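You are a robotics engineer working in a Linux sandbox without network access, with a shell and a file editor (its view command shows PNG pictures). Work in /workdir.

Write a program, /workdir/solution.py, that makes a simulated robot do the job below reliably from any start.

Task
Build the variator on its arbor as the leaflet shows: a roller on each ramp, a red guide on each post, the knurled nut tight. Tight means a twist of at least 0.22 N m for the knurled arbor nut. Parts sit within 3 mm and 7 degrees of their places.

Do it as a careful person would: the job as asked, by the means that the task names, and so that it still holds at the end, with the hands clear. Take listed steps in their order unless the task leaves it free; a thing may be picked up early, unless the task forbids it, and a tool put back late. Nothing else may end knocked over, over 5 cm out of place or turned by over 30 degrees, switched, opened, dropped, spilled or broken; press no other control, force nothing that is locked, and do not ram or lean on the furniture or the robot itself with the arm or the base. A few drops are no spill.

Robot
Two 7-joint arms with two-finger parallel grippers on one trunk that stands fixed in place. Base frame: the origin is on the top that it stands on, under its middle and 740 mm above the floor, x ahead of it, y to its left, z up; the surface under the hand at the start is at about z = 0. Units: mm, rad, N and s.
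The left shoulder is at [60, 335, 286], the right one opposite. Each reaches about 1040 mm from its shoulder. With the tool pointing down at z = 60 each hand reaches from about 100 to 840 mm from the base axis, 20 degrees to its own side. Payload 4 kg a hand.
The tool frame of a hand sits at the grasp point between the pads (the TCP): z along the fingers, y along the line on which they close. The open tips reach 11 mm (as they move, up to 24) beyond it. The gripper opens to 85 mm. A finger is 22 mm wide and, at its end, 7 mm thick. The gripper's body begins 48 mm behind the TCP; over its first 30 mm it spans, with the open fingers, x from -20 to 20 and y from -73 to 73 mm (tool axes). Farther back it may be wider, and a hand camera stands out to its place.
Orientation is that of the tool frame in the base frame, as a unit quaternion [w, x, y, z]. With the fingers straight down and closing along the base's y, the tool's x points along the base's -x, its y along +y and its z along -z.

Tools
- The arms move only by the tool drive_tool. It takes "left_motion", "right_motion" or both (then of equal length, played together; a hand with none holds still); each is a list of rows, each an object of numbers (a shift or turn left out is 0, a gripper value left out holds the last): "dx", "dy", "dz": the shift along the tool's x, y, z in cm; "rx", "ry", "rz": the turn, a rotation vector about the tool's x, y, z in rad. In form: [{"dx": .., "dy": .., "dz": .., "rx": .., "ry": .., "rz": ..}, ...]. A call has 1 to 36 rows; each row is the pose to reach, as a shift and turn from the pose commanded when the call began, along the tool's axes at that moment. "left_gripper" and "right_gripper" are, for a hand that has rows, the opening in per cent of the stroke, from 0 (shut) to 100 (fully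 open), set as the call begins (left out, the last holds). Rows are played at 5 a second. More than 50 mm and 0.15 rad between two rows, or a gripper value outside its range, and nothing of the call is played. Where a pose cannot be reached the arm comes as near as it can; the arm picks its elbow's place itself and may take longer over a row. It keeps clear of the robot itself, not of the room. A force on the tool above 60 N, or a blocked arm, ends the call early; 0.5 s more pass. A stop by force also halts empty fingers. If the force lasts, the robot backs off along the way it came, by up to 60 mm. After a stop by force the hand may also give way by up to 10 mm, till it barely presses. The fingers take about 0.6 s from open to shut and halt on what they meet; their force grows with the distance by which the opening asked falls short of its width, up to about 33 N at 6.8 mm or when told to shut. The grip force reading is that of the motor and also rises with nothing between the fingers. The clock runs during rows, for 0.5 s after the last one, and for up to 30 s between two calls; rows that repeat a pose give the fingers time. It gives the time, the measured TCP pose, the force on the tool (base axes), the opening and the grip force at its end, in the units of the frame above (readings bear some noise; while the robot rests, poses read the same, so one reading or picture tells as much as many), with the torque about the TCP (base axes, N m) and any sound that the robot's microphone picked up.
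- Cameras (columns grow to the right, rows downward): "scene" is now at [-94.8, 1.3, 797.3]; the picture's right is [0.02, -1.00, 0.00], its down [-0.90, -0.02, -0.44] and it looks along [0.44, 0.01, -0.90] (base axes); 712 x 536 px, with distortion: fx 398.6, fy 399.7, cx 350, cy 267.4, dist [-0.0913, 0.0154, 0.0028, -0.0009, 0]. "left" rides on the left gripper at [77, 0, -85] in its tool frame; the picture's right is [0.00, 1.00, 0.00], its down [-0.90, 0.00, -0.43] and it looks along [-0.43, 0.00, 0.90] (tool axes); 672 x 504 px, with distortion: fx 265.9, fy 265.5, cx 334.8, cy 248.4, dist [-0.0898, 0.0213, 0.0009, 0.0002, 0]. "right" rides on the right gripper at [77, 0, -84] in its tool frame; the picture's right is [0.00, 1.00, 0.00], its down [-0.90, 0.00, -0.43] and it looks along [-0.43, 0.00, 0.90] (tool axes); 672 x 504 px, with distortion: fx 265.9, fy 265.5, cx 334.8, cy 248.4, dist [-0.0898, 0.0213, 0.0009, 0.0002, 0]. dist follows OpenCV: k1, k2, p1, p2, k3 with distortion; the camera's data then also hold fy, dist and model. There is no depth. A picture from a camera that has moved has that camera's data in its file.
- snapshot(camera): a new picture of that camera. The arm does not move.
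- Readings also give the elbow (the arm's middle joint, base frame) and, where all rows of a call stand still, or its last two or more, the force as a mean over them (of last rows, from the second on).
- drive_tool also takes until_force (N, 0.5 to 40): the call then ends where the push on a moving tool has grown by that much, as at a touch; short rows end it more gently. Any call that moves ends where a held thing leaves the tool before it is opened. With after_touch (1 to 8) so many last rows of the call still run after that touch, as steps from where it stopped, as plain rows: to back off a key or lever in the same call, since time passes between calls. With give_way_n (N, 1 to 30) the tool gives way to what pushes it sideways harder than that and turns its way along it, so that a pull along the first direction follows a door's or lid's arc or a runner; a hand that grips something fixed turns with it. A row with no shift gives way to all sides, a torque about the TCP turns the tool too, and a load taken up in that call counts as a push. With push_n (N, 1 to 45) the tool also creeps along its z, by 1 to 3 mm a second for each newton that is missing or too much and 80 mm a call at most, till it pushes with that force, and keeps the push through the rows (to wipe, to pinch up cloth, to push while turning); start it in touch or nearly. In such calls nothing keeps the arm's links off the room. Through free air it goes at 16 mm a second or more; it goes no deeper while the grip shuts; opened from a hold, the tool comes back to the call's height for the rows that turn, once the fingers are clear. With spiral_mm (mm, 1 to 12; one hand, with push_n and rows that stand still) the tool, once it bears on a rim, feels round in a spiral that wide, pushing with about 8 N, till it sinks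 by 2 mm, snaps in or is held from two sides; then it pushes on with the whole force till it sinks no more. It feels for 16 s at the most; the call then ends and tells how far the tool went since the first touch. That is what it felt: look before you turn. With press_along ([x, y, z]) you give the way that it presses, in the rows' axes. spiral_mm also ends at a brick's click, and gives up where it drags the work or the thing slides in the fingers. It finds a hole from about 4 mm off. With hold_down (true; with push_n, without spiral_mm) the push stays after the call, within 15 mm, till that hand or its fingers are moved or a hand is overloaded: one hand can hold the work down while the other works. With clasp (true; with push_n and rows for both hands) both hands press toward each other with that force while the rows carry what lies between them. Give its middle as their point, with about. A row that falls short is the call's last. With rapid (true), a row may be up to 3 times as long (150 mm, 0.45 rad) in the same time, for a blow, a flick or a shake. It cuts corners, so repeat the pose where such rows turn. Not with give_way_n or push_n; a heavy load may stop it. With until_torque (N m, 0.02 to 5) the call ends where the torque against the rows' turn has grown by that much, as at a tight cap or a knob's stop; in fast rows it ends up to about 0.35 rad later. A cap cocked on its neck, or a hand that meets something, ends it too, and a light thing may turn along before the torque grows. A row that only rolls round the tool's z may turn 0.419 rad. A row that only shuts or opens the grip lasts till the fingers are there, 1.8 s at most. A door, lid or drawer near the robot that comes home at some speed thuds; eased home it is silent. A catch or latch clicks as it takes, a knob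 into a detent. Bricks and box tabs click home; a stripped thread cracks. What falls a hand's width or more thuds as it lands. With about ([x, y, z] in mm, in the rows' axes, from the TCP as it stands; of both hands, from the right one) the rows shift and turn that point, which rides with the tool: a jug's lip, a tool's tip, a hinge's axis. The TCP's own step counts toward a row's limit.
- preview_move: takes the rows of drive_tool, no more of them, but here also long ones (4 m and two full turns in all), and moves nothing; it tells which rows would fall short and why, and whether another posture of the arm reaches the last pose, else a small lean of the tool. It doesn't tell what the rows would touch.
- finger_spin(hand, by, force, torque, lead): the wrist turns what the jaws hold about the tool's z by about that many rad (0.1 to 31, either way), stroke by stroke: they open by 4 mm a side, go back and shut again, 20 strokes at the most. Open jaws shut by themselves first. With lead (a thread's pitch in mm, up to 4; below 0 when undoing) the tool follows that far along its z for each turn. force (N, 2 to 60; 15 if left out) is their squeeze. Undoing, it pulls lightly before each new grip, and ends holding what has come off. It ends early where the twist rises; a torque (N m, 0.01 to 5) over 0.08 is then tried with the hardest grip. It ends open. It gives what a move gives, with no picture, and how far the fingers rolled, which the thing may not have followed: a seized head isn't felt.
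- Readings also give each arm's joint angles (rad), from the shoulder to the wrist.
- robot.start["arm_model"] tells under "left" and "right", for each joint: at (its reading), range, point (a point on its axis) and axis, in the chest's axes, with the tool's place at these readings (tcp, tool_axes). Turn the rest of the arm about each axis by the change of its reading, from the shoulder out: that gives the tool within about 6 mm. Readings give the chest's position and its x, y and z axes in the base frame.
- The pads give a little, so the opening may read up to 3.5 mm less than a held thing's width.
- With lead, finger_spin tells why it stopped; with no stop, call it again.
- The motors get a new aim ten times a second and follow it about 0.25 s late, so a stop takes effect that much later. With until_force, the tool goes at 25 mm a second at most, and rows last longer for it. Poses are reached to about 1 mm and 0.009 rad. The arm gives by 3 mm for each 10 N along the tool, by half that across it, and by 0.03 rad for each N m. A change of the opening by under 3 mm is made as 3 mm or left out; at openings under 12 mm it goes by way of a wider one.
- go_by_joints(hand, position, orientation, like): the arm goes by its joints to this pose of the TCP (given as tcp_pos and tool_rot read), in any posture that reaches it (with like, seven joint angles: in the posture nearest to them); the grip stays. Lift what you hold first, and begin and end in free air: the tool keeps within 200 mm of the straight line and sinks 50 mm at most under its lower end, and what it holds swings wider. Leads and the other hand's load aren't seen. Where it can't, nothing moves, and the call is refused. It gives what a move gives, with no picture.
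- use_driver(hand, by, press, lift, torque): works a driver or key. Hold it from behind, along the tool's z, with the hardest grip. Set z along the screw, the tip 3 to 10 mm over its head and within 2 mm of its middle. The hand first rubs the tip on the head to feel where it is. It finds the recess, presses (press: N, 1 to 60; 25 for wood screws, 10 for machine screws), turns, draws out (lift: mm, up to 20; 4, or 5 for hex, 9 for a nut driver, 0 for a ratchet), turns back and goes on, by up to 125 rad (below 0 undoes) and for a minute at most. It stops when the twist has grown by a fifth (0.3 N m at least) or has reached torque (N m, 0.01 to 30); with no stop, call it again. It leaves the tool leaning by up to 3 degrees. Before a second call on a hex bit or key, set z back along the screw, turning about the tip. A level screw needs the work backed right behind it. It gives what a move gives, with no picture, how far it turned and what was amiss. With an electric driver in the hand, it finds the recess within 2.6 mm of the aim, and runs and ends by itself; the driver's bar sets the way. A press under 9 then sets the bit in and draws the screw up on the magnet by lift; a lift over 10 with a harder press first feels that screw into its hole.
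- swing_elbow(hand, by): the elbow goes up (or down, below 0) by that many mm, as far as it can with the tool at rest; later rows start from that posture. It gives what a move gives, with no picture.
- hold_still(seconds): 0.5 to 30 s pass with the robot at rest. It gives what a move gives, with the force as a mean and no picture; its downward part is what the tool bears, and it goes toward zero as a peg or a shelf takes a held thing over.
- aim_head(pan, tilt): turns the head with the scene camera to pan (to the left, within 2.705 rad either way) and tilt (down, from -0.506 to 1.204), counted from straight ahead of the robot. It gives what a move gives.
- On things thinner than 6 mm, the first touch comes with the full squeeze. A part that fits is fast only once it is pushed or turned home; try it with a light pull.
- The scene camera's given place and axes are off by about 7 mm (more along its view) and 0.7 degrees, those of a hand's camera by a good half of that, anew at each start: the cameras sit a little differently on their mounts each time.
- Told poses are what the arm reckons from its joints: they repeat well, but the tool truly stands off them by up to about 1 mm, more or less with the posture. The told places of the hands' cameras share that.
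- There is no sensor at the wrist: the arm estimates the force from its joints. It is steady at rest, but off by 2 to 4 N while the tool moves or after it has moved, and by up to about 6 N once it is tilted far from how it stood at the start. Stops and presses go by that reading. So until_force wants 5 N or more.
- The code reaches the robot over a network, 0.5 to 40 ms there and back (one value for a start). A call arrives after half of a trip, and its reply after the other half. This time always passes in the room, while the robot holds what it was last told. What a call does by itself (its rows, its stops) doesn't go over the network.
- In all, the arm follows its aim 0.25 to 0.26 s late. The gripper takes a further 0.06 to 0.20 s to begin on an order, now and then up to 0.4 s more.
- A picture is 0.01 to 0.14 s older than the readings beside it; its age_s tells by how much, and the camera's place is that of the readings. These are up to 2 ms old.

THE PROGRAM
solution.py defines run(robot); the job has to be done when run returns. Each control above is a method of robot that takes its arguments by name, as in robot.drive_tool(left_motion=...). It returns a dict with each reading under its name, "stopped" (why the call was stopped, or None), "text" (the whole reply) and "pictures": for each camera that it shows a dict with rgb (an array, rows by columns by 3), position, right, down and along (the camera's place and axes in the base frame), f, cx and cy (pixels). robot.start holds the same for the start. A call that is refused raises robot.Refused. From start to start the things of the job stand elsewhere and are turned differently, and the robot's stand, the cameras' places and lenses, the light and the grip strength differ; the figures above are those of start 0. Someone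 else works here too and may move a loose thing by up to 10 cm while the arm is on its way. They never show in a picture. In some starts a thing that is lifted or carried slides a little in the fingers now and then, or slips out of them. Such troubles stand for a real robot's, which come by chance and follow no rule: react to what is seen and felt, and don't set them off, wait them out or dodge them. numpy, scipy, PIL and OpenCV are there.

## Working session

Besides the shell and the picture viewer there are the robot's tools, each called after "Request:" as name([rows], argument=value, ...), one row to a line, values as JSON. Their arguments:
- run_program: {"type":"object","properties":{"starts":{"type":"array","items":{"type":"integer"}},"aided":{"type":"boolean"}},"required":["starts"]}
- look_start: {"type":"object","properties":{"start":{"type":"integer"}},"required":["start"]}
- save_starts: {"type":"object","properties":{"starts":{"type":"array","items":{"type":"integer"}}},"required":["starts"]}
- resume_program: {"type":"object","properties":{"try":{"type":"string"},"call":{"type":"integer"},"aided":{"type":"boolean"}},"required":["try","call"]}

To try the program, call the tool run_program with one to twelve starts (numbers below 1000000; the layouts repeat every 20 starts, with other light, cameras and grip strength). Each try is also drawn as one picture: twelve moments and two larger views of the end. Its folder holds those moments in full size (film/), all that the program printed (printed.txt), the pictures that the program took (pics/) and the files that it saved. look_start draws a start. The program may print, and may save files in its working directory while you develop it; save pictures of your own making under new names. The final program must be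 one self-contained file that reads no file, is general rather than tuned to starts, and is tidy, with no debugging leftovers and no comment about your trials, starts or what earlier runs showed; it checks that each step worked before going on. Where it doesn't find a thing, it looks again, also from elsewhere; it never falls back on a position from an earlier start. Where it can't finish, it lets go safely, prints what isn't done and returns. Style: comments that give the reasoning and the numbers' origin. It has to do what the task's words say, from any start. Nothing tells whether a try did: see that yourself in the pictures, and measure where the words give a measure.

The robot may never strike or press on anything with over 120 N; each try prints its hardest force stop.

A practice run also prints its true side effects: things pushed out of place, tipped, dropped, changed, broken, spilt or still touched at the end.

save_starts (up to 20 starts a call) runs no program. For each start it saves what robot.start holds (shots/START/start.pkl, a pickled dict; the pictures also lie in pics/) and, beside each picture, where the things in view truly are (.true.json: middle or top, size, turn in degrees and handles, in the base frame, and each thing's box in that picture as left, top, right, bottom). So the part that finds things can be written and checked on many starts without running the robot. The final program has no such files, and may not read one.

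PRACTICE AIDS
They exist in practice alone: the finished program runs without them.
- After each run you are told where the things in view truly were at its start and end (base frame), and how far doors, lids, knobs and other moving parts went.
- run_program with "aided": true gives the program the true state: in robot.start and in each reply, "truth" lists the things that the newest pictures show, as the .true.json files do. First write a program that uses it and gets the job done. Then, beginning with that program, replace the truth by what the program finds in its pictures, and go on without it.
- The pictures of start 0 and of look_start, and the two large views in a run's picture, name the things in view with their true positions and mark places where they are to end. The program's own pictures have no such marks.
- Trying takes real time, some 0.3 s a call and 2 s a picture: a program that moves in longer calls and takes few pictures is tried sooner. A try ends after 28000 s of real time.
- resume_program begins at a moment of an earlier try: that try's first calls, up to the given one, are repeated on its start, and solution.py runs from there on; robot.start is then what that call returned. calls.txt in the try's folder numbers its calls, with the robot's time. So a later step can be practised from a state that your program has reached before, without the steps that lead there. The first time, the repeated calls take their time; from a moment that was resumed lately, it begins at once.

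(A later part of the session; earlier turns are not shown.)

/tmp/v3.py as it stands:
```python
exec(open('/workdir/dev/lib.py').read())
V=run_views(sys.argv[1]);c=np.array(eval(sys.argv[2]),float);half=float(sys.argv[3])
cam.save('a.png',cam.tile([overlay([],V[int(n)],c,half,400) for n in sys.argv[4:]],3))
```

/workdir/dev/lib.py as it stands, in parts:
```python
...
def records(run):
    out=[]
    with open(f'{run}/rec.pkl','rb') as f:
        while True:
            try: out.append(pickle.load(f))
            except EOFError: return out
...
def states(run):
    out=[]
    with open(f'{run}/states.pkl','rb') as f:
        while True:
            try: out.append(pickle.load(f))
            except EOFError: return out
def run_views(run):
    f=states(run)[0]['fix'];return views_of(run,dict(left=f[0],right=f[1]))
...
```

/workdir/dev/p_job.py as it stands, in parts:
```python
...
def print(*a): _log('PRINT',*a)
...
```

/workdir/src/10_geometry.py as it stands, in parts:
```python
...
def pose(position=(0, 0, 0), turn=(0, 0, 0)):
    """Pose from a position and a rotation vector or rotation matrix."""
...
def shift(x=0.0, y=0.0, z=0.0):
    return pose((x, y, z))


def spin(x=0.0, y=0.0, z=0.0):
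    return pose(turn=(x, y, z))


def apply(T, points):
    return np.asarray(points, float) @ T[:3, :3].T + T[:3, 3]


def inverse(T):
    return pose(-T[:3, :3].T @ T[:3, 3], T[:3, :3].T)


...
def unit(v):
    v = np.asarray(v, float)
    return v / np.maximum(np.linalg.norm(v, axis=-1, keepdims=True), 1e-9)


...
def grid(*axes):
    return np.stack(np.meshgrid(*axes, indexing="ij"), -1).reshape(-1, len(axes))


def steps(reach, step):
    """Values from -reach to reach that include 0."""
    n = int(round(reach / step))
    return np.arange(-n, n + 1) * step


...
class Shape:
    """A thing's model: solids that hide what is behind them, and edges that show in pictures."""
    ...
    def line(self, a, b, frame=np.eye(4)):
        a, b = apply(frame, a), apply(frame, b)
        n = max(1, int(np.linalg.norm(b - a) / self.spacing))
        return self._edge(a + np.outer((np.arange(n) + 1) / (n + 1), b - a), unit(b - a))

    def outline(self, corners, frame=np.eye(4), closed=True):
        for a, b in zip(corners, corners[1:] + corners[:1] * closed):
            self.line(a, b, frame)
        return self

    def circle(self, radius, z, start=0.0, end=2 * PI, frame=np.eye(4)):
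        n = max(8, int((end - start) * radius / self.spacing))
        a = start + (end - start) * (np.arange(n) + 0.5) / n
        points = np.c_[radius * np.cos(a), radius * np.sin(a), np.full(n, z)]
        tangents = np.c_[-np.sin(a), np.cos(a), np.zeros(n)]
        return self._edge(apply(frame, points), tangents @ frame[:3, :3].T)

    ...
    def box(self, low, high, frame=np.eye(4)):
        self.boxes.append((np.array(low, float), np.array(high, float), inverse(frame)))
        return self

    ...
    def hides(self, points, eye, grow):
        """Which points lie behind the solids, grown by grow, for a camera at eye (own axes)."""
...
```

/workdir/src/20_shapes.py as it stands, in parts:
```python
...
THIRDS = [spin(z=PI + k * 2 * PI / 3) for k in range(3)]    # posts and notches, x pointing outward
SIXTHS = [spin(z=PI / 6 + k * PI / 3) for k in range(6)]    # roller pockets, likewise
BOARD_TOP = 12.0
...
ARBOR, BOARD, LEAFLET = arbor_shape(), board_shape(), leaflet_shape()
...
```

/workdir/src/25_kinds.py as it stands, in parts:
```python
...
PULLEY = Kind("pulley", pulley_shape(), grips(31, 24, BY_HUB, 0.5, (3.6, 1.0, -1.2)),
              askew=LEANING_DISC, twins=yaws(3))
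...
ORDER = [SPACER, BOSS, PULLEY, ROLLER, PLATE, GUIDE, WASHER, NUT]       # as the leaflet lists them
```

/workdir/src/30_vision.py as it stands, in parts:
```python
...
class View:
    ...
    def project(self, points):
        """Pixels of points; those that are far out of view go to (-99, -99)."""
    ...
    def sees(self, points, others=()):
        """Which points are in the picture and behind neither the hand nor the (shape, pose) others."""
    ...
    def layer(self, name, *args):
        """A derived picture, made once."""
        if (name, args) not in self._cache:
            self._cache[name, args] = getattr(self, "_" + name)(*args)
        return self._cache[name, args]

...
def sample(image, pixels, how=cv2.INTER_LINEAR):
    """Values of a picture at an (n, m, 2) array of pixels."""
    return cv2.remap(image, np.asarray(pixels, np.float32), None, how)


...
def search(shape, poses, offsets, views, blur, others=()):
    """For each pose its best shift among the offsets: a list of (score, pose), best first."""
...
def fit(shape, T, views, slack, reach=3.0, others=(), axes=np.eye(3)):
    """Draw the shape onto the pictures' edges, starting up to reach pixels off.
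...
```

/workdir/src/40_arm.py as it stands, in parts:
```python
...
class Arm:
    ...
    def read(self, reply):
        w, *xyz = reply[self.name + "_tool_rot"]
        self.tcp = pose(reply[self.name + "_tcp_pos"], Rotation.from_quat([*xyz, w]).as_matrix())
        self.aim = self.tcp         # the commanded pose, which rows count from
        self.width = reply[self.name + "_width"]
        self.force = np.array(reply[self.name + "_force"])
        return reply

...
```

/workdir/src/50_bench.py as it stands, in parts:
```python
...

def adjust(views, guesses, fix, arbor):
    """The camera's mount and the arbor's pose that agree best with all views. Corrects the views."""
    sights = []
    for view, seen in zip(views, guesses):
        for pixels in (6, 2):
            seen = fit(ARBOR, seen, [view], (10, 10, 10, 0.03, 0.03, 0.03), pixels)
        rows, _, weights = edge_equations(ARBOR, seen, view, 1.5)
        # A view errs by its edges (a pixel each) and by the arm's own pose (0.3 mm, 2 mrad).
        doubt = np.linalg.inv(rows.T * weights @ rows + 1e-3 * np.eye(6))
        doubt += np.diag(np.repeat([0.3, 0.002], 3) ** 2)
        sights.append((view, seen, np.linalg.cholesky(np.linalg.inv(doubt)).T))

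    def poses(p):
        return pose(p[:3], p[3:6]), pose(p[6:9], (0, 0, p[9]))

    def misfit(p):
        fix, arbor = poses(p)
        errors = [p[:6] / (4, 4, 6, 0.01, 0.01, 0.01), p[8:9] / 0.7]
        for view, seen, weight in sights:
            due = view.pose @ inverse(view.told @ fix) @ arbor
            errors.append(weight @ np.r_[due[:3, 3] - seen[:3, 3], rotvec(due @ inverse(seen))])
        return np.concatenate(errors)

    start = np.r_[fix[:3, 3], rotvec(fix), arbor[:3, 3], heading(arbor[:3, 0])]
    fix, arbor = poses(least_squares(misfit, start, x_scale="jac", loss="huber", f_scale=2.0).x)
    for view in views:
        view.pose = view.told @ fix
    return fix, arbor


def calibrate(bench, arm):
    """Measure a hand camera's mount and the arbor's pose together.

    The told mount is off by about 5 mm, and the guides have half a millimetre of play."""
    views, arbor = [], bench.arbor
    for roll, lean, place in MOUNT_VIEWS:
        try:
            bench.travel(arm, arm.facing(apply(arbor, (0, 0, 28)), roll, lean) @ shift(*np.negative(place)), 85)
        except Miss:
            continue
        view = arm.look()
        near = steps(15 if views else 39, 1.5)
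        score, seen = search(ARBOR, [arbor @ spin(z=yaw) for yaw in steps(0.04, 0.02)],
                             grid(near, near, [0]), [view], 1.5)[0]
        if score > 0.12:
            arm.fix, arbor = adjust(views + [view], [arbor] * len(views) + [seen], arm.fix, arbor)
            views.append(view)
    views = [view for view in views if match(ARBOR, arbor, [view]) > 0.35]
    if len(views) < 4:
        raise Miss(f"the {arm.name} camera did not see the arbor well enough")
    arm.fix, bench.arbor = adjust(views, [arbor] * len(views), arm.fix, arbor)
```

View /workdir/start0/pics/000_scene.png

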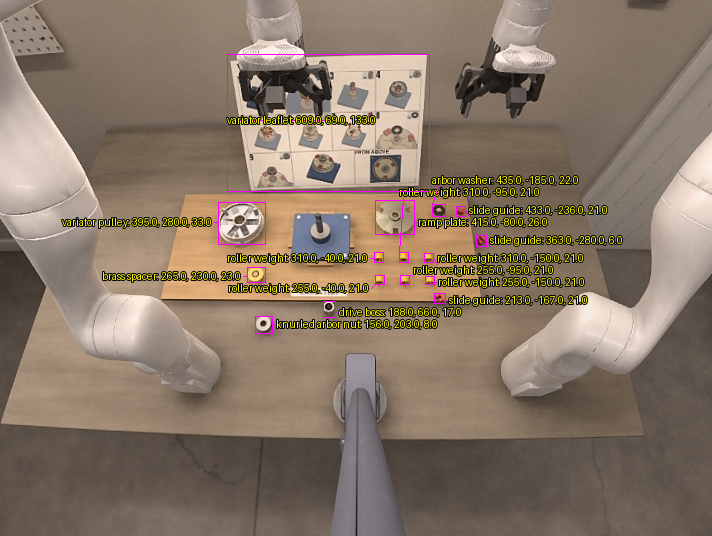

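```bash
cd /workdir && for r in 012_start0 013_start0 014_start0 015_start1 015_start3 015_start6; do echo == $r; awk '/CHECKPOINT 3/{exit} {print}' runs/$r/log.txt | grep -E "fix|stack|put seat|down|spiral|FOUND|held" | cut -c1-150 | grep -v -E "FOUND.* (1[0-9]|2[0-9])\.[0-9]+ *\]" | awk '!/held/ || (++n%2==0)' ; done | head -120; python - <<'E'
exec(open('/workdir/dev/lib.py').read())
R=records('runs/015_start3')
t=[r['truth'] for n,k,r in R if r.get('truth')][-1]
for x in t: print({k:v for k,v in x.items() if k!='box'})
E
```

```text
== 012_start0
[9 328s] FOUND roller [381.8   74.02  80.02] tilt 43 yaw 58.3 m 0.67 true-est [-0.8   0.98 -0.02] tilt 136 yaw -47.0
[19 340s] FOUND roller [381.66  74.06  79.54] tilt 43 yaw 58.2 m 0.69 true-est [-0.66  0.94  0.46] tilt 136 yaw -47.0
[29 351s] FOUND roller [381.81  74.02  79.72] tilt 43 yaw 58.3 m 0.67 true-est [-0.81  0.98  0.28] tilt 136 yaw -47.0
[39 362s] FOUND roller [381.7   73.94  79.76] tilt 43 yaw 58.0 m 0.67 true-est [-0.7   1.06  0.24] tilt 136 yaw -47.0
[49 374s] FOUND roller [381.75  74.02  79.84] tilt 43 yaw 57.7 m 0.65 true-est [-0.75  0.98  0.16] tilt 136 yaw -47.0
[59 385s] FOUND roller [381.73  74.    79.69] tilt 43 yaw 58.3 m 0.68 true-est [-0.73  1.    0.31] tilt 136 yaw -47.0
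== 013_start0
[20 311s]      held true-est [ 0.21 -0.31 -0.24] tilt 91 yaw -30.0 est tilt 90
[20 311s]   put seat [337.62 102.78  83.43] rise 5.25 lean 0.00
[22 315s]   down False [-0.09  0.05 -0.17] [1.  0.1 0.4]
[34 323s] FOUND roller [338.17 101.81  76.94] tilt 90 yaw -116.9 m 0.55 true-est [-0.17  0.19  0.06] tilt 90 yaw -29.0
[54 344s]      held true-est [-0.43 -0.09  0.08] tilt 90 yaw -67.0 est tilt 90
[56 346s]   down False [ 0.01  0.38 -0.32] [-0.2  0.   1.9]
[79 365s]      held true-est [-0.24  0.1   0.15] tilt 90 yaw -68.0 est tilt 90
[81 368s]   down False [-0.08 -0.12  0.06] [1.2 1.  0. ]
[104 387s]      held true-est [-0.61  0.02  0.24] tilt 90 yaw -69.0 est tilt 90
[106 390s]   down False [-0.24 -0.21 -0.2 ] [-0.2 -0.7  1. ]
[129 409s]      held true-est [-0.81 -0.02  1.82] tilt 90 yaw -68.0 est tilt 90
[131 412s]   down False [-0.27 -0.17  0.1 ] [2.1 0.6 1.2]
[154 431s]      held true-est [-0.17  0.18  1.27] tilt 90 yaw -67.0 est tilt 90
[156 434s]   down False [ 0.2  -0.15 -0.33] [0.6 3.1 1.3]
[179 452s]      held true-est [-0.4   0.03  1.64] tilt 90 yaw -67.0 est tilt 90
[181 455s]   down False [ 0.27 -0.08 -0.35] [0.1 1.  1.1]
== 014_start0
[19 310s]    stop: drive_tool stopped in row 9 (left hand): the held thing left the tool; the commanded pose is now the measured one
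[87 396s]      held true-est [ 0.53 -0.43 -0.64] tilt 90 yaw -92.0 est tilt 90
[90 400s]   stack [-0.43  0.44  0.18]
[90 400s]   put seat [336.63 103.04  83.14] rise 5.25 lean 0.00
[92 404s]   down False [ 0.27 -0.33 -0.67] [0.3 1.1 0.7]
[104 413s] FOUND roller [337.85 100.33  78.78] tilt 86 yaw -117.1 m 0.49 true-est [-0.85  0.67 -1.78] tilt 91 yaw 150.0
[121 429s]      held true-est [0.58 0.39 0.24] tilt 90 yaw -93.0 est tilt 87
[124 432s]   stack [-0.06 -0.16  0.33]
[124 432s]   put seat [383.03  77.4   83.55] rise 5.25 lean 0.01
[126 436s]   down False [-0.53 -0.42 -0.09] [0.  0.4 0.4]
[138 446s] FOUND roller [381.99  78.41  78.29] tilt 90 yaw -117.6 m 0.52 true-est [ 0.01 -0.41 -1.29] tilt 90 yaw -28.0
[155 461s]      held true-est [-0.55  0.59  0.34] tilt 90 yaw -91.0 est tilt 86
[158 464s]   stack [0.36 0.33 0.03]
[158 464s]   put seat [382.27 104.14  82.82] rise 4.5 lean 0.00
[160 468s]   down False [0.08 0.13 2.05] [ 1.3 -0.6  3.9]
[162 484s]    stop: drive_tool stopped in row 1 (right hand): it sank and bears again, or is held from two sides; the commanded pose is now the measur
[162 484s]   spiral [ 3.38 -0.77 -3.65] [ 0.3 -0.3  1.3]
[174 492s] FOUND roller [382.97  98.5   78.23] tilt 90 yaw -64.8 m 0.55 true-est [ 0.03  0.5  -1.23] tilt 90 yaw -156.0
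[184 500s] FOUND roller [382.95  98.74  78.25] tilt 90 yaw 115.0 m 0.57 true-est [ 0.05  0.26 -1.25] tilt 90 yaw -156.0
[194 509s] FOUND roller [383.    98.82  78.23] tilt 90 yaw -65.1 m 0.55 true-est [ 0.    0.18 -1.23] tilt 90 yaw -156.0
[204 518s] FOUND roller [383.05  98.57  78.21] tilt 90 yaw 114.9 m 0.56 true-est [-0.05  0.43 -1.21] tilt 90 yaw -156.0
[214 527s] FOUND roller [382.85  98.79  78.21] tilt 90 yaw 114.9 m 0.55 true-est [ 0.15  0.21 -1.21] tilt 90 yaw -156.0
== 015_start1
[27 34s] right fix [ 0.34 -1.33  2.98] [ 0.25 -0.38  0.17] arbor [359.97  90.3    0.35] 0.12671357077254256
[68 73s] left fix [2.49 1.21 2.05] [-0.2  -0.45 -0.09] arbor [359.89  90.28  -0.4 ] -0.1143384581709295
[106 146s]      held true-est [ 0.15 -0.21  0.65] tilt 0 yaw -93.0 est tilt 0
[106 146s]   stack [0.12 0.05 0.49]
[106 146s]   put seat [360.01  90.33  56.09] rise 1.5 lean 0.01
[108 151s]   down False [-0.02 -0.44 -0.34] [-0.2  0.1  2.9]
[120 162s] FOUND spacer [360.06  90.74  55.98] tilt 0 yaw 2.5 m 0.84 true-est [-0.06 -0.74 -0.98] tilt 0 yaw -93.0
[140 180s]      held true-est [-0.02 -0.4   0.01] tilt 0 yaw -44.0 est tilt 0
[140 180s]   stack [-0.5  -0.01  0.22]
[140 180s]   put seat [359.51  90.32  73.81] rise 0.0 lean 0.00
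[142 185s]   down False [-0.53 -0.16 -0.59] [ 0.9 -2.8  1.9]
[154 195s] FOUND drive boss [360.05  90.69  74.82] tilt 0 yaw -24.7 m 0.72 true-est [-0.05  0.31 -0.82] tilt 0 yaw -43.0
[174 215s]      held true-est [-0.27 -0.28  0.91] tilt 0 yaw -90.0 est tilt 0
[174 215s]   stack [0.33 0.23 0.09]
[174 215s]   put seat [359.84  90.55  57.4 ] rise 0.0 lean 0.01
[176 221s]   down False [0.36 0.42 1.57] [0.8 1.4 3.6]
[178 238s]   spiral [0.76 0.02 0.97] [-1.3  0.4  4.1]
[190 247s] FOUND pulley [360.27  89.86  58.36] tilt 0 yaw -1.9 m 0.82 true-est [-0.27  0.14 -0.36] tilt 0 yaw -92.0
== 015_start3
[27 33s] right fix [-1.61  0.08  2.  ] [0.53 0.51 0.05] arbor [359.54  90.13  -0.16] 0.14270457533630843
[68 72s] left fix [ 2.1  -0.1  -5.52] [-0.26  0.37 -0.25] arbor [360.28  90.52  -0.48] -0.03934897312179453
[106 141s]      held true-est [0.36 0.53 0.54] tilt 0 yaw -94.0 est tilt 0
[106 141s]   stack [-1.13 -0.27  0.18]
[106 141s]   put seat [359.15  90.24  55.71] rise 1.5 lean 0.01
[108 147s]   down False [ 0.01 -0.11 -0.39] [ 0.8 -1.1  3.8]
[120 157s] FOUND spacer [359.5   90.85  56.09] tilt 0 yaw -75.4 m 0.86 true-est [ 0.5  -0.85 -1.09] tilt 0 yaw -94.0
[140 175s]      held true-est [ 0.76  0.59 -0.48] tilt 0 yaw 104.0 est tilt 0
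[140 175s]   stack [ 0.05 -0.43  0.18]
[140 175s]   put seat [359.2   89.81  73.39] rise 0.0 lean 0.00
[142 180s]   down False [-0.11 -0.05  0.04] [-0.5 -4.4  3.8]
[154 190s] FOUND drive boss [359.31  90.51  74.71] tilt 0 yaw 163.8 m 0.72 true-est [ 0.69  0.49 -0.71] tilt 0 yaw 104.0
[173 208s]    stop: drive_tool stopped in row 4 (right hand): the held thing left the tool; the commanded pose is now the measured one
[209 246s]      held true-est [-0.17  0.67  0.65] tilt 0 yaw -90.0 est tilt 0
[212 248s]   stack [0.07 0.27 0.06]
[212 248s]   put seat [359.27  90.08  56.95] rise 0.0 lean 0.01
[214 253s]   down False [0.11 0.4  1.77] [-0.4 -2.5  4.6]
[216 270s]   spiral [-0.39  0.    1.37] [-1.   1.8  5.4]
[228 279s] FOUND pulley [358.89  89.76  58.43] tilt 0 yaw 0.2 m 0.79 true-est [ 0.11  0.24 -0.43] tilt 0 yaw -90.0
== 015_start6
[27 33s] right fix [ 3.12 -0.03 -4.5 ] [-0.21 -0.65 -0.23] arbor [359.43  90.17  -0.07] 0.14103602060028678
[68 70s] left fix [ 1.9  -2.09 11.18] [-0.2   0.68  0.28] arbor [360.13  90.12   0.05] -0.14308391868386414
[102 138s] PRINT the right arm was held up: stopped in row 8 (right hand): the held thing left the tool; the commanded pose is now the measured one
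[123 154s]      held true-est [0.75 0.43 1.26] tilt 0 yaw -112.0 est tilt 0
[123 154s]   stack [-0.82  0.07  0.05]
[123 154s]   put seat [359.31  90.19  56.85] rise 2.25 lean 0.02
[125 159s]   down False [-0.34 -0.25 -0.76] [ 0.6 -0.9  3.1]
[137 168s] FOUND spacer [359.13  90.85  56.25] tilt 0 yaw -45.2 m 0.79 true-est [ 0.87 -0.85 -1.25] tilt 0 yaw -110.0
[157 185s]      held true-est [ 0.07  0.57 -0.25] tilt 0 yaw -150.0 est tilt 0
[157 185s]   stack [0.21 0.2  0.16]
[157 185s]   put seat [359.53  90.39  73.76] rise 0.0 lean 0.01
[159 190s]   down False [-0.34 -0.38 -0.04] [ 2.1 -0.2  2.1]
[171 200s] FOUND drive boss [359.66  90.66  74.86] tilt 0 yaw 113.7 m 0.63 true-est [ 0.34 -0.66 -0.86] tilt 0 yaw -150.0
[191 219s]      held true-est [ 0.02  1.07 -0.3 ] tilt 0 yaw -90.0 est tilt 0
[191 219s]   stack [0.2  0.23 0.04]
[191 219s]   put seat [359.73  90.62  57.3 ] rise 0.0 lean 0.01
[193 224s]   down False [-0.09  0.03  0.64] [ 1.2 -2.9  1.7]
[205 234s] FOUND pulley [359.59  90.95  58.3 ] tilt 0 yaw 0.1 m 0.78 true-est [ 0.41  0.05 -0.3 ] tilt 0 yaw -90.0
{'name': 'brass spacer', 'centre': [360.0, 90.0, 55.0], 'size': [36.0, 36.0, 5.0], 'yaw': -94.0, 'tilt': 0, 'foot_top_z': [52.0, 57.0]}
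{'name': 'drive boss', 'centre': [359.0, 89.0, 74.0], 'size': [24.0, 24.0, 33.0], 'yaw': 112.0, 'tilt': 0, 'foot_top_z': [57.0, 90.0]}
{'name': 'variator pulley', 'centre': [359.0, 89.0, 78.0], 'size': [108.0, 106.0, 41.0], 'yaw': -86.0, 'tilt': 0, 'foot_top_z': [57.0, 98.0]}
{'name': 'roller weight', 'centre': [255.0, -40.0, 21.0], 'size': [18.0, 18.0, 14.0], 'yaw': -90.0, 'tilt': 90, 'foot_top_z': [12.0, 30.0]}
{'name': 'roller weight', 'centre': [255.0, -95.0, 21.0], 'size': [18.0, 18.0, 14.0], 'yaw': -90.0, 'tilt': 90, 'foot_top_z': [12.0, 30.0]}
{'name': 'roller weight', 'centre': [255.0, -150.0, 21.0], 'size': [18.0, 18.0, 14.0], 'yaw': -90.0, 'tilt': 90, 'foot_top_z': [12.0, 30.0]}
{'name': 'roller weight', 'centre': [361.0, 64.0, 77.0], 'size': [18.0, 18.0, 14.0], 'yaw': -86.0, 'tilt': 90, 'foot_top_z': [65.0, 89.0]}
{'name': 'roller weight', 'centre': [337.0, 76.0, 80.0], 'size': [18.0, 18.0, 14.0], 'yaw': -146.0, 'tilt': 143, 'foot_top_z': [69.0, 91.0]}
{'name': 'roller weight', 'centre': [336.0, 100.0, 77.0], 'size': [18.0, 18.0, 14.0], 'yaw': 154.0, 'tilt': 90, 'foot_top_z': [67.0, 87.0]}
{'name': 'ramp plate', 'centre': [415.0, -80.0, 26.0], 'size': [91.0, 90.0, 12.0], 'yaw': -90.0, 'tilt': 0, 'foot_top_z': [20.0, 32.0]}
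{'name': 'slide guide', 'centre': [185.0, 103.0, 9.0], 'size': [12.0, 18.0, 17.0], 'yaw': 47.0, 'tilt': 0, 'foot_top_z': [0.0, 17.0]}
{'name': 'slide guide', 'centre': [453.0, -226.0, 21.0], 'size': [12.0, 18.0, 17.0], 'yaw': -85.0, 'tilt': 0, 'foot_top_z': [12.0, 29.0]}
{'name': 'slide guide', 'centre': [472.0, -274.0, 9.0], 'size': [12.0, 18.0, 17.0], 'yaw': 5.0, 'tilt': 0, 'foot_top_z': [0.0, 17.0]}
{'name': 'arbor washer', 'centre': [435.0, -185.0, 22.0], 'size': [30.0, 30.0, 3.0], 'yaw': -90.0, 'tilt': 0, 'foot_top_z': [20.0, 23.0]}
{'name': 'knurled arbor nut', 'centre': [286.0, 417.0, 20.0], 'size': [34.0, 34.0, 15.0], 'yaw': 100.0, 'tilt': 0, 'foot_top_z': [12.0, 27.0]}
{'name': 'variator arbor', 'centre': [360.0, 90.0, 63.0], 'size': [130.0, 120.0, 102.0], 'yaw': -90.0, 'tilt': 0, 'foot_top_z': [12.0, 114.0]}
```

```bash
cd /workdir && cat > /tmp/z1.py <<'E'
exec(open('/workdir/dev/lib.py').read())
base=Shape(2.0).outline([(-60, -65, 28), (60, -65, 28), (60, 65, 28), (-60, 65, 28)])
scr=Shape(1.0)
for x,y in grid([-50,50],[-55,55]): scr.circle(4.3,28.3,frame=shift(x,y))
col=Shape(1.0).circle(22,52)
brd=Shape(3.0).outline([(x, y, BOARD_TOP) for x, y in ((-147, -350), (129, -350), (129, 350), (-147, 350))])
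for s in (base,scr,col,brd): s.box((0,0,-5),(1,1,-4))
for run,a in (('015_start1',(109,120)),('015_start3',(109,120)),('015_start6',(126,137))):
    V=run_views('runs/'+run);st=states('runs/'+run)[0];A=st['arbor'].copy();A[2,3]=0
    cal=[v for n,v in V.items() if n<=27 and v.cam=='right']
    clo=[v for n,v in V.items() if a[0]<n<=a[1] and v.cam=='right'][-3:]
    for nm,vs in (('cal',cal),('close',clo)):
        print(run,nm,len(vs),'dist',np.mean([np.linalg.norm(v.eye-apply(A,(0,0,28))) for v in vs]).round(),end=' ')
        for s,snm in ((base,'base'),(scr,'screws'),(col,'collar'),(ARBOR,'all')):
            T=fit(s,A,vs,(3,3,3,0,0,0.02),3,[(ARBOR,A)] if s is not ARBOR else [])
            print(snm,(T-A)[:3,3],end=' ')
        print()
E
python /tmp/z1.py
```

```text
015_start1 cal 8 dist 221.0 base [ 0.07 -0.05  0.53] screws [0.15 0.15 1.04] collar [0.08 0.21 0.53] all [0.08 0.01 0.57] 
015_start1 close 3 dist 212.0 base [ 0.27 -0.23  0.58] screws [ 0.21 -0.03  1.15] collar [ 0.34 -0.15 -0.15] all [ 0.28 -0.16  0.57] 
015_start3 cal 8 dist 222.0 base [-0.64 -0.44  0.15] screws [-0.66 -0.29  0.7 ] collar [-0.78 -0.29  0.09] all [-0.71 -0.4   0.2 ] 
015_start3 close 3 dist 213.0 base [-0.98 -0.58  0.23] screws [-0.96 -0.36  0.9 ] collar [-0.75 -0.41 -0.27] all [-0.94 -0.5   0.23] 
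015_start6 cal 8 dist 228.0 base [-0.71  0.03  0.14] screws [-0.61  0.18  0.68] collar [-0.6   0.16 -0.01] all [-0.69  0.09  0.17] 
015_start6 close 3 dist 220.0 base [-0.73 -0.02  0.27] screws [-0.71  0.09  0.92] collar [-0.36 -0.06 -0.33] all [-0.65 -0.02  0.27] 
```

```bash
cd /workdir && cat > /tmp/z2.py <<'E'
exec(open('/workdir/dev/lib.py').read())
def mk(f):
    s=Shape(1.0);f(s);s.box((0,0,-5),(1,1,-4));return s
def walls(s,y,z):
    for p in SIXTHS:
        for q in(-y,y): s.line((22,q,z),(38,q,z),p)
def posts(s,y,z):
    for p in THIRDS: s.outline([(37.5,-y,z),(46.6,-y,z),(46.6,y,z),(37.5,y,z)],p)
C=lambda s,r,z:s.circle(r,z)
F={'hub in':(C,12.5,28),'hub out':(C,15.5,28),'rim in':(C,46.8,28),'rim out':(C,49.5,28),'flange':(C,53.6,11.7),'wall in':(walls,7.6,19.1),'wall out':(walls,12.1,19.1),'post':(posts,1.6,41),'boss top':(C,11.2,33),'boss bore':(C,8,33)}
for run,a,k in (('015_start1',(178,190),3),('015_start3',(216,228),3),('015_start6',(193,205),3)):
    V=run_views('runs/'+run);st=states('runs/'+run)[k];P=st['parts'][2][0].copy()
    vs=[v for n,v in V.items() if a[0]<n<=a[1] and v.cam=='right'][-3:]
    P=fit(PULLEY.shape,P,vs,(2,2,2,0,0,.03),3);print(run,P[:3,3]);P0=P.copy();P[2,3]=57.2
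    for nm,(f,r,z) in F.items():
        best=[]
        for dr in steps(1.2,.1):
            s=mk(lambda s:f(s,r+dr,z))
            for dz in steps(2.5,.25):
                T=P@shift(z=dz);tot=0;n=0
                for v in vs:
                    pts=apply(T,s.points);ok=v.sees(pts)&~PULLEY.shape.hides(apply(inverse(P0),apply(P0,s.points)),apply(inverse(P0),v.eye),-0.7)
                    px=v.project(pts[ok]);t=unit(v.project(pts[ok]+.1*s.tangents[ok]@T[:3,:3].T)-px)[:,::-1]*[1,-1]
                    if not ok.any(): continue
                    g=np.linalg.norm(sample(v.layer('smooth'),(px+.5*t)[None],cv2.INTER_CUBIC)-sample(v.layer('smooth'),(px-.5*t)[None],cv2.INTER_CUBIC),axis=2)
                    tot+=np.sqrt(g).sum();n+=ok.sum()
                best.append((tot/max(n,1),r+dr,z+dz))
        b=max(best);print('  ',nm,(r,z),'-> %.1f %.2f  (%.1f)'%(b[1],b[2],b[0]))
E
python /tmp/z2.py; python /tmp/v3.py runs/015_start3 "(359,89,80)" 58 $(python - <<'E'
exec(open('/workdir/dev/lib.py').read())
V=run_views('runs/015_start3');print(*[n for n in V if 310<n<=330])
E
)
```

```text
015_start1 [360.26  89.88  58.33]
   hub in (12.5, 28) -> 13.0 30.50  (7.8)
   hub out (15.5, 28) -> 15.4 27.75  (5.8)
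   rim in (46.8, 28) -> 46.7 28.50  (7.3)
   rim out (49.5, 28) -> 49.7 29.00  (6.0)
   flange (53.6, 11.7) -> 53.8 11.45  (6.7)
   wall in (7.6, 19.1) -> 7.7 20.60  (6.4)
   wall out (12.1, 19.1) -> 13.3 16.85  (1.5)
   post (1.6, 41) -> 1.3 42.50  (5.9)
   boss top (11.2, 33) -> 12.4 33.75  (6.7)
   boss bore (8, 33) -> 8.9 30.50  (5.3)
015_start3 [358.91  89.81  58.29]
   hub in (12.5, 28) -> 13.0 30.50  (8.2)
   hub out (15.5, 28) -> 15.5 27.75  (5.9)
   rim in (46.8, 28) -> 46.6 28.50  (7.6)
   rim out (49.5, 28) -> 49.8 28.50  (6.2)
   flange (53.6, 11.7) -> 53.9 11.70  (7.4)
   wall in (7.6, 19.1) -> 7.6 20.60  (6.7)
   wall out (12.1, 19.1) -> 13.3 18.10  (1.5)
   post (1.6, 41) -> 1.4 42.75  (5.9)
   boss top (11.2, 33) -> 12.4 34.50  (7.5)
   boss bore (8, 33) -> 8.6 30.50  (6.3)
015_start6 [359.6   90.96  58.29]
   hub in (12.5, 28) -> 13.0 30.50  (7.6)
   hub out (15.5, 28) -> 15.3 28.00  (5.4)
   rim in (46.8, 28) -> 46.8 28.25  (7.1)
   rim out (49.5, 28) -> 49.6 29.25  (6.1)
   flange (53.6, 11.7) -> 53.4 11.95  (6.6)
   wall in (7.6, 19.1) -> 7.6 20.60  (6.3)
   wall out (12.1, 19.1) -> 10.9 16.60  (1.8)
   post (1.6, 41) -> 1.4 42.75  (5.7)
   boss top (11.2, 33) -> 11.7 33.50  (6.3)
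   boss bore (8, 33) -> 8.5 34.25  (6.2)
```

```bash
cd /workdir && cat > /tmp/z3.py <<'E'
src=open('/workdir/dev/lib.py').read()
exec(src)
import inspect
code=open('/workdir/src/50_bench.py').read()
i=code.index('def adjust');j=code.index('def calibrate')
exec(code[i:j].replace('p[8:9] / 0.7','p[8:9] / 70').replace('def adjust','def adjust2'))
for run in ('015_start1','015_start3','015_start6'):
    V=run_views('runs/'+run);st=states('runs/'+run)[0]
    for h,k,a in (('right',1,(0,27)),('left',0,(42,68))):
        vs=[v for n,v in V.items() if a[0]<n<=a[1] and v.cam==h]
        f,A=st['fix'][k],st['arbor']
        for _ in range(2): f,A=adjust2(vs,[A]*len(vs),f,A)
        print(run,h,len(vs),A[:3,3],f[:3,3]-st['fix'][k][:3,3])
    # loose parts, free z
    V=run_views('runs/'+run);ns=sorted(V)
    for l in open(f'runs/{run}/log.txt'):
        if 'FOUND' in l:
            import re
            n=int(l[1:].split()[0]);nm=l.split('FOUND ')[1].split(' [')[0];p=np.array(l.split('[')[2].split(']')[0].split(),float)
            if p[2]>40: continue
            tilt,yaw=map(float,re.search(r'tilt (\S+) yaw (\S+)',l).groups());k=[q for q in ORDER if q.name==nm][0]
            T=pose(p)@spin(z=np.radians(yaw))@spin(y=np.radians(tilt));vs=[V[m] for m in ns if m<=n][-3:]
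            S=fit(k.shape,T,vs,(3,3,3,0,0,.05),3);S=fit(k.shape,S,vs,(3,3,3,0,0,.05),2)
            print('   ',nm,vs[0].cam,S[:3,3],'lowest %.2f'%apply(S,k.cloud)[:,2].min())
E
python /tmp/z3.py
```

```text
015_start1 right 8 [359.97  90.3    0.66] [-0.    0.17 -0.26]
015_start1 left 8 [359.89  90.28  -0.75] [ 0.   -0.19  0.3 ]
    spacer left [264.9  230.14  22.62] lowest 20.12
    drive boss right [192.54   7.43  16.22] lowest -0.28
    pulley right [394.65 280.16  13.4 ] lowest 13.40
    roller right [ 255.81 -149.67   22.2 ] lowest 13.20
    roller right [310.18 -39.98  21.64] lowest 12.64
    roller right [ 311.25 -149.64   22.66] lowest 13.66
    roller right [255.49 -94.58  21.6 ] lowest 12.60
    roller right [310.8  -94.5   22.24] lowest 13.24
    roller right [ 523.25 -197.53   10.01] lowest 1.01
    roller right [ 523.3  -197.61   10.15] lowest 1.15
    roller right [ 524.12 -195.25   10.28] lowest 1.28
    roller right [ 522.88 -197.3     9.63] lowest 0.63
    roller right [ 522.81 -197.05   10.54] lowest 1.54
015_start3 right 8 [359.54  90.13  -0.3 ] [ 0.01 -0.07  0.11]
015_start3 left 8 [360.29  90.51  -0.9 ] [-0.   -0.23  0.36]
    spacer left [265.07 230.43  22.26] lowest 19.76
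    drive boss right [237.47 179.95  29.19] lowest 12.69
    pulley right [354.99 227.44  13.36] lowest 13.36
    pulley right [354.91 222.74  13.34] lowest 13.34
    roller right [309.28 -40.09  22.01] lowest 13.01
    roller right [ 309.88 -150.09   21.61] lowest 12.61
    roller right [310.11 -95.02  21.87] lowest 12.87
015_start6 right 8 [359.43  90.17  -0.12] [-0.   -0.03  0.05]
015_start6 left 8 [360.12  90.12   0.11] [ 0.01  0.04 -0.04]
    spacer left [266.02 229.75  23.39] lowest 20.89
    spacer right [263.13 230.5   22.88] lowest 20.38
    drive boss right [270.56  38.27  29.74] lowest 13.24
    pulley right [393.98 279.78  13.42] lowest 13.42
    roller right [ 309.78 -149.94   21.48] lowest 12.48
    roller right [ 255.09 -149.9    21.9 ] lowest 12.90
    roller right [254.78 -94.82  21.96] lowest 12.96
    roller right [ 351.35 -288.87   10.26] lowest 1.26
```

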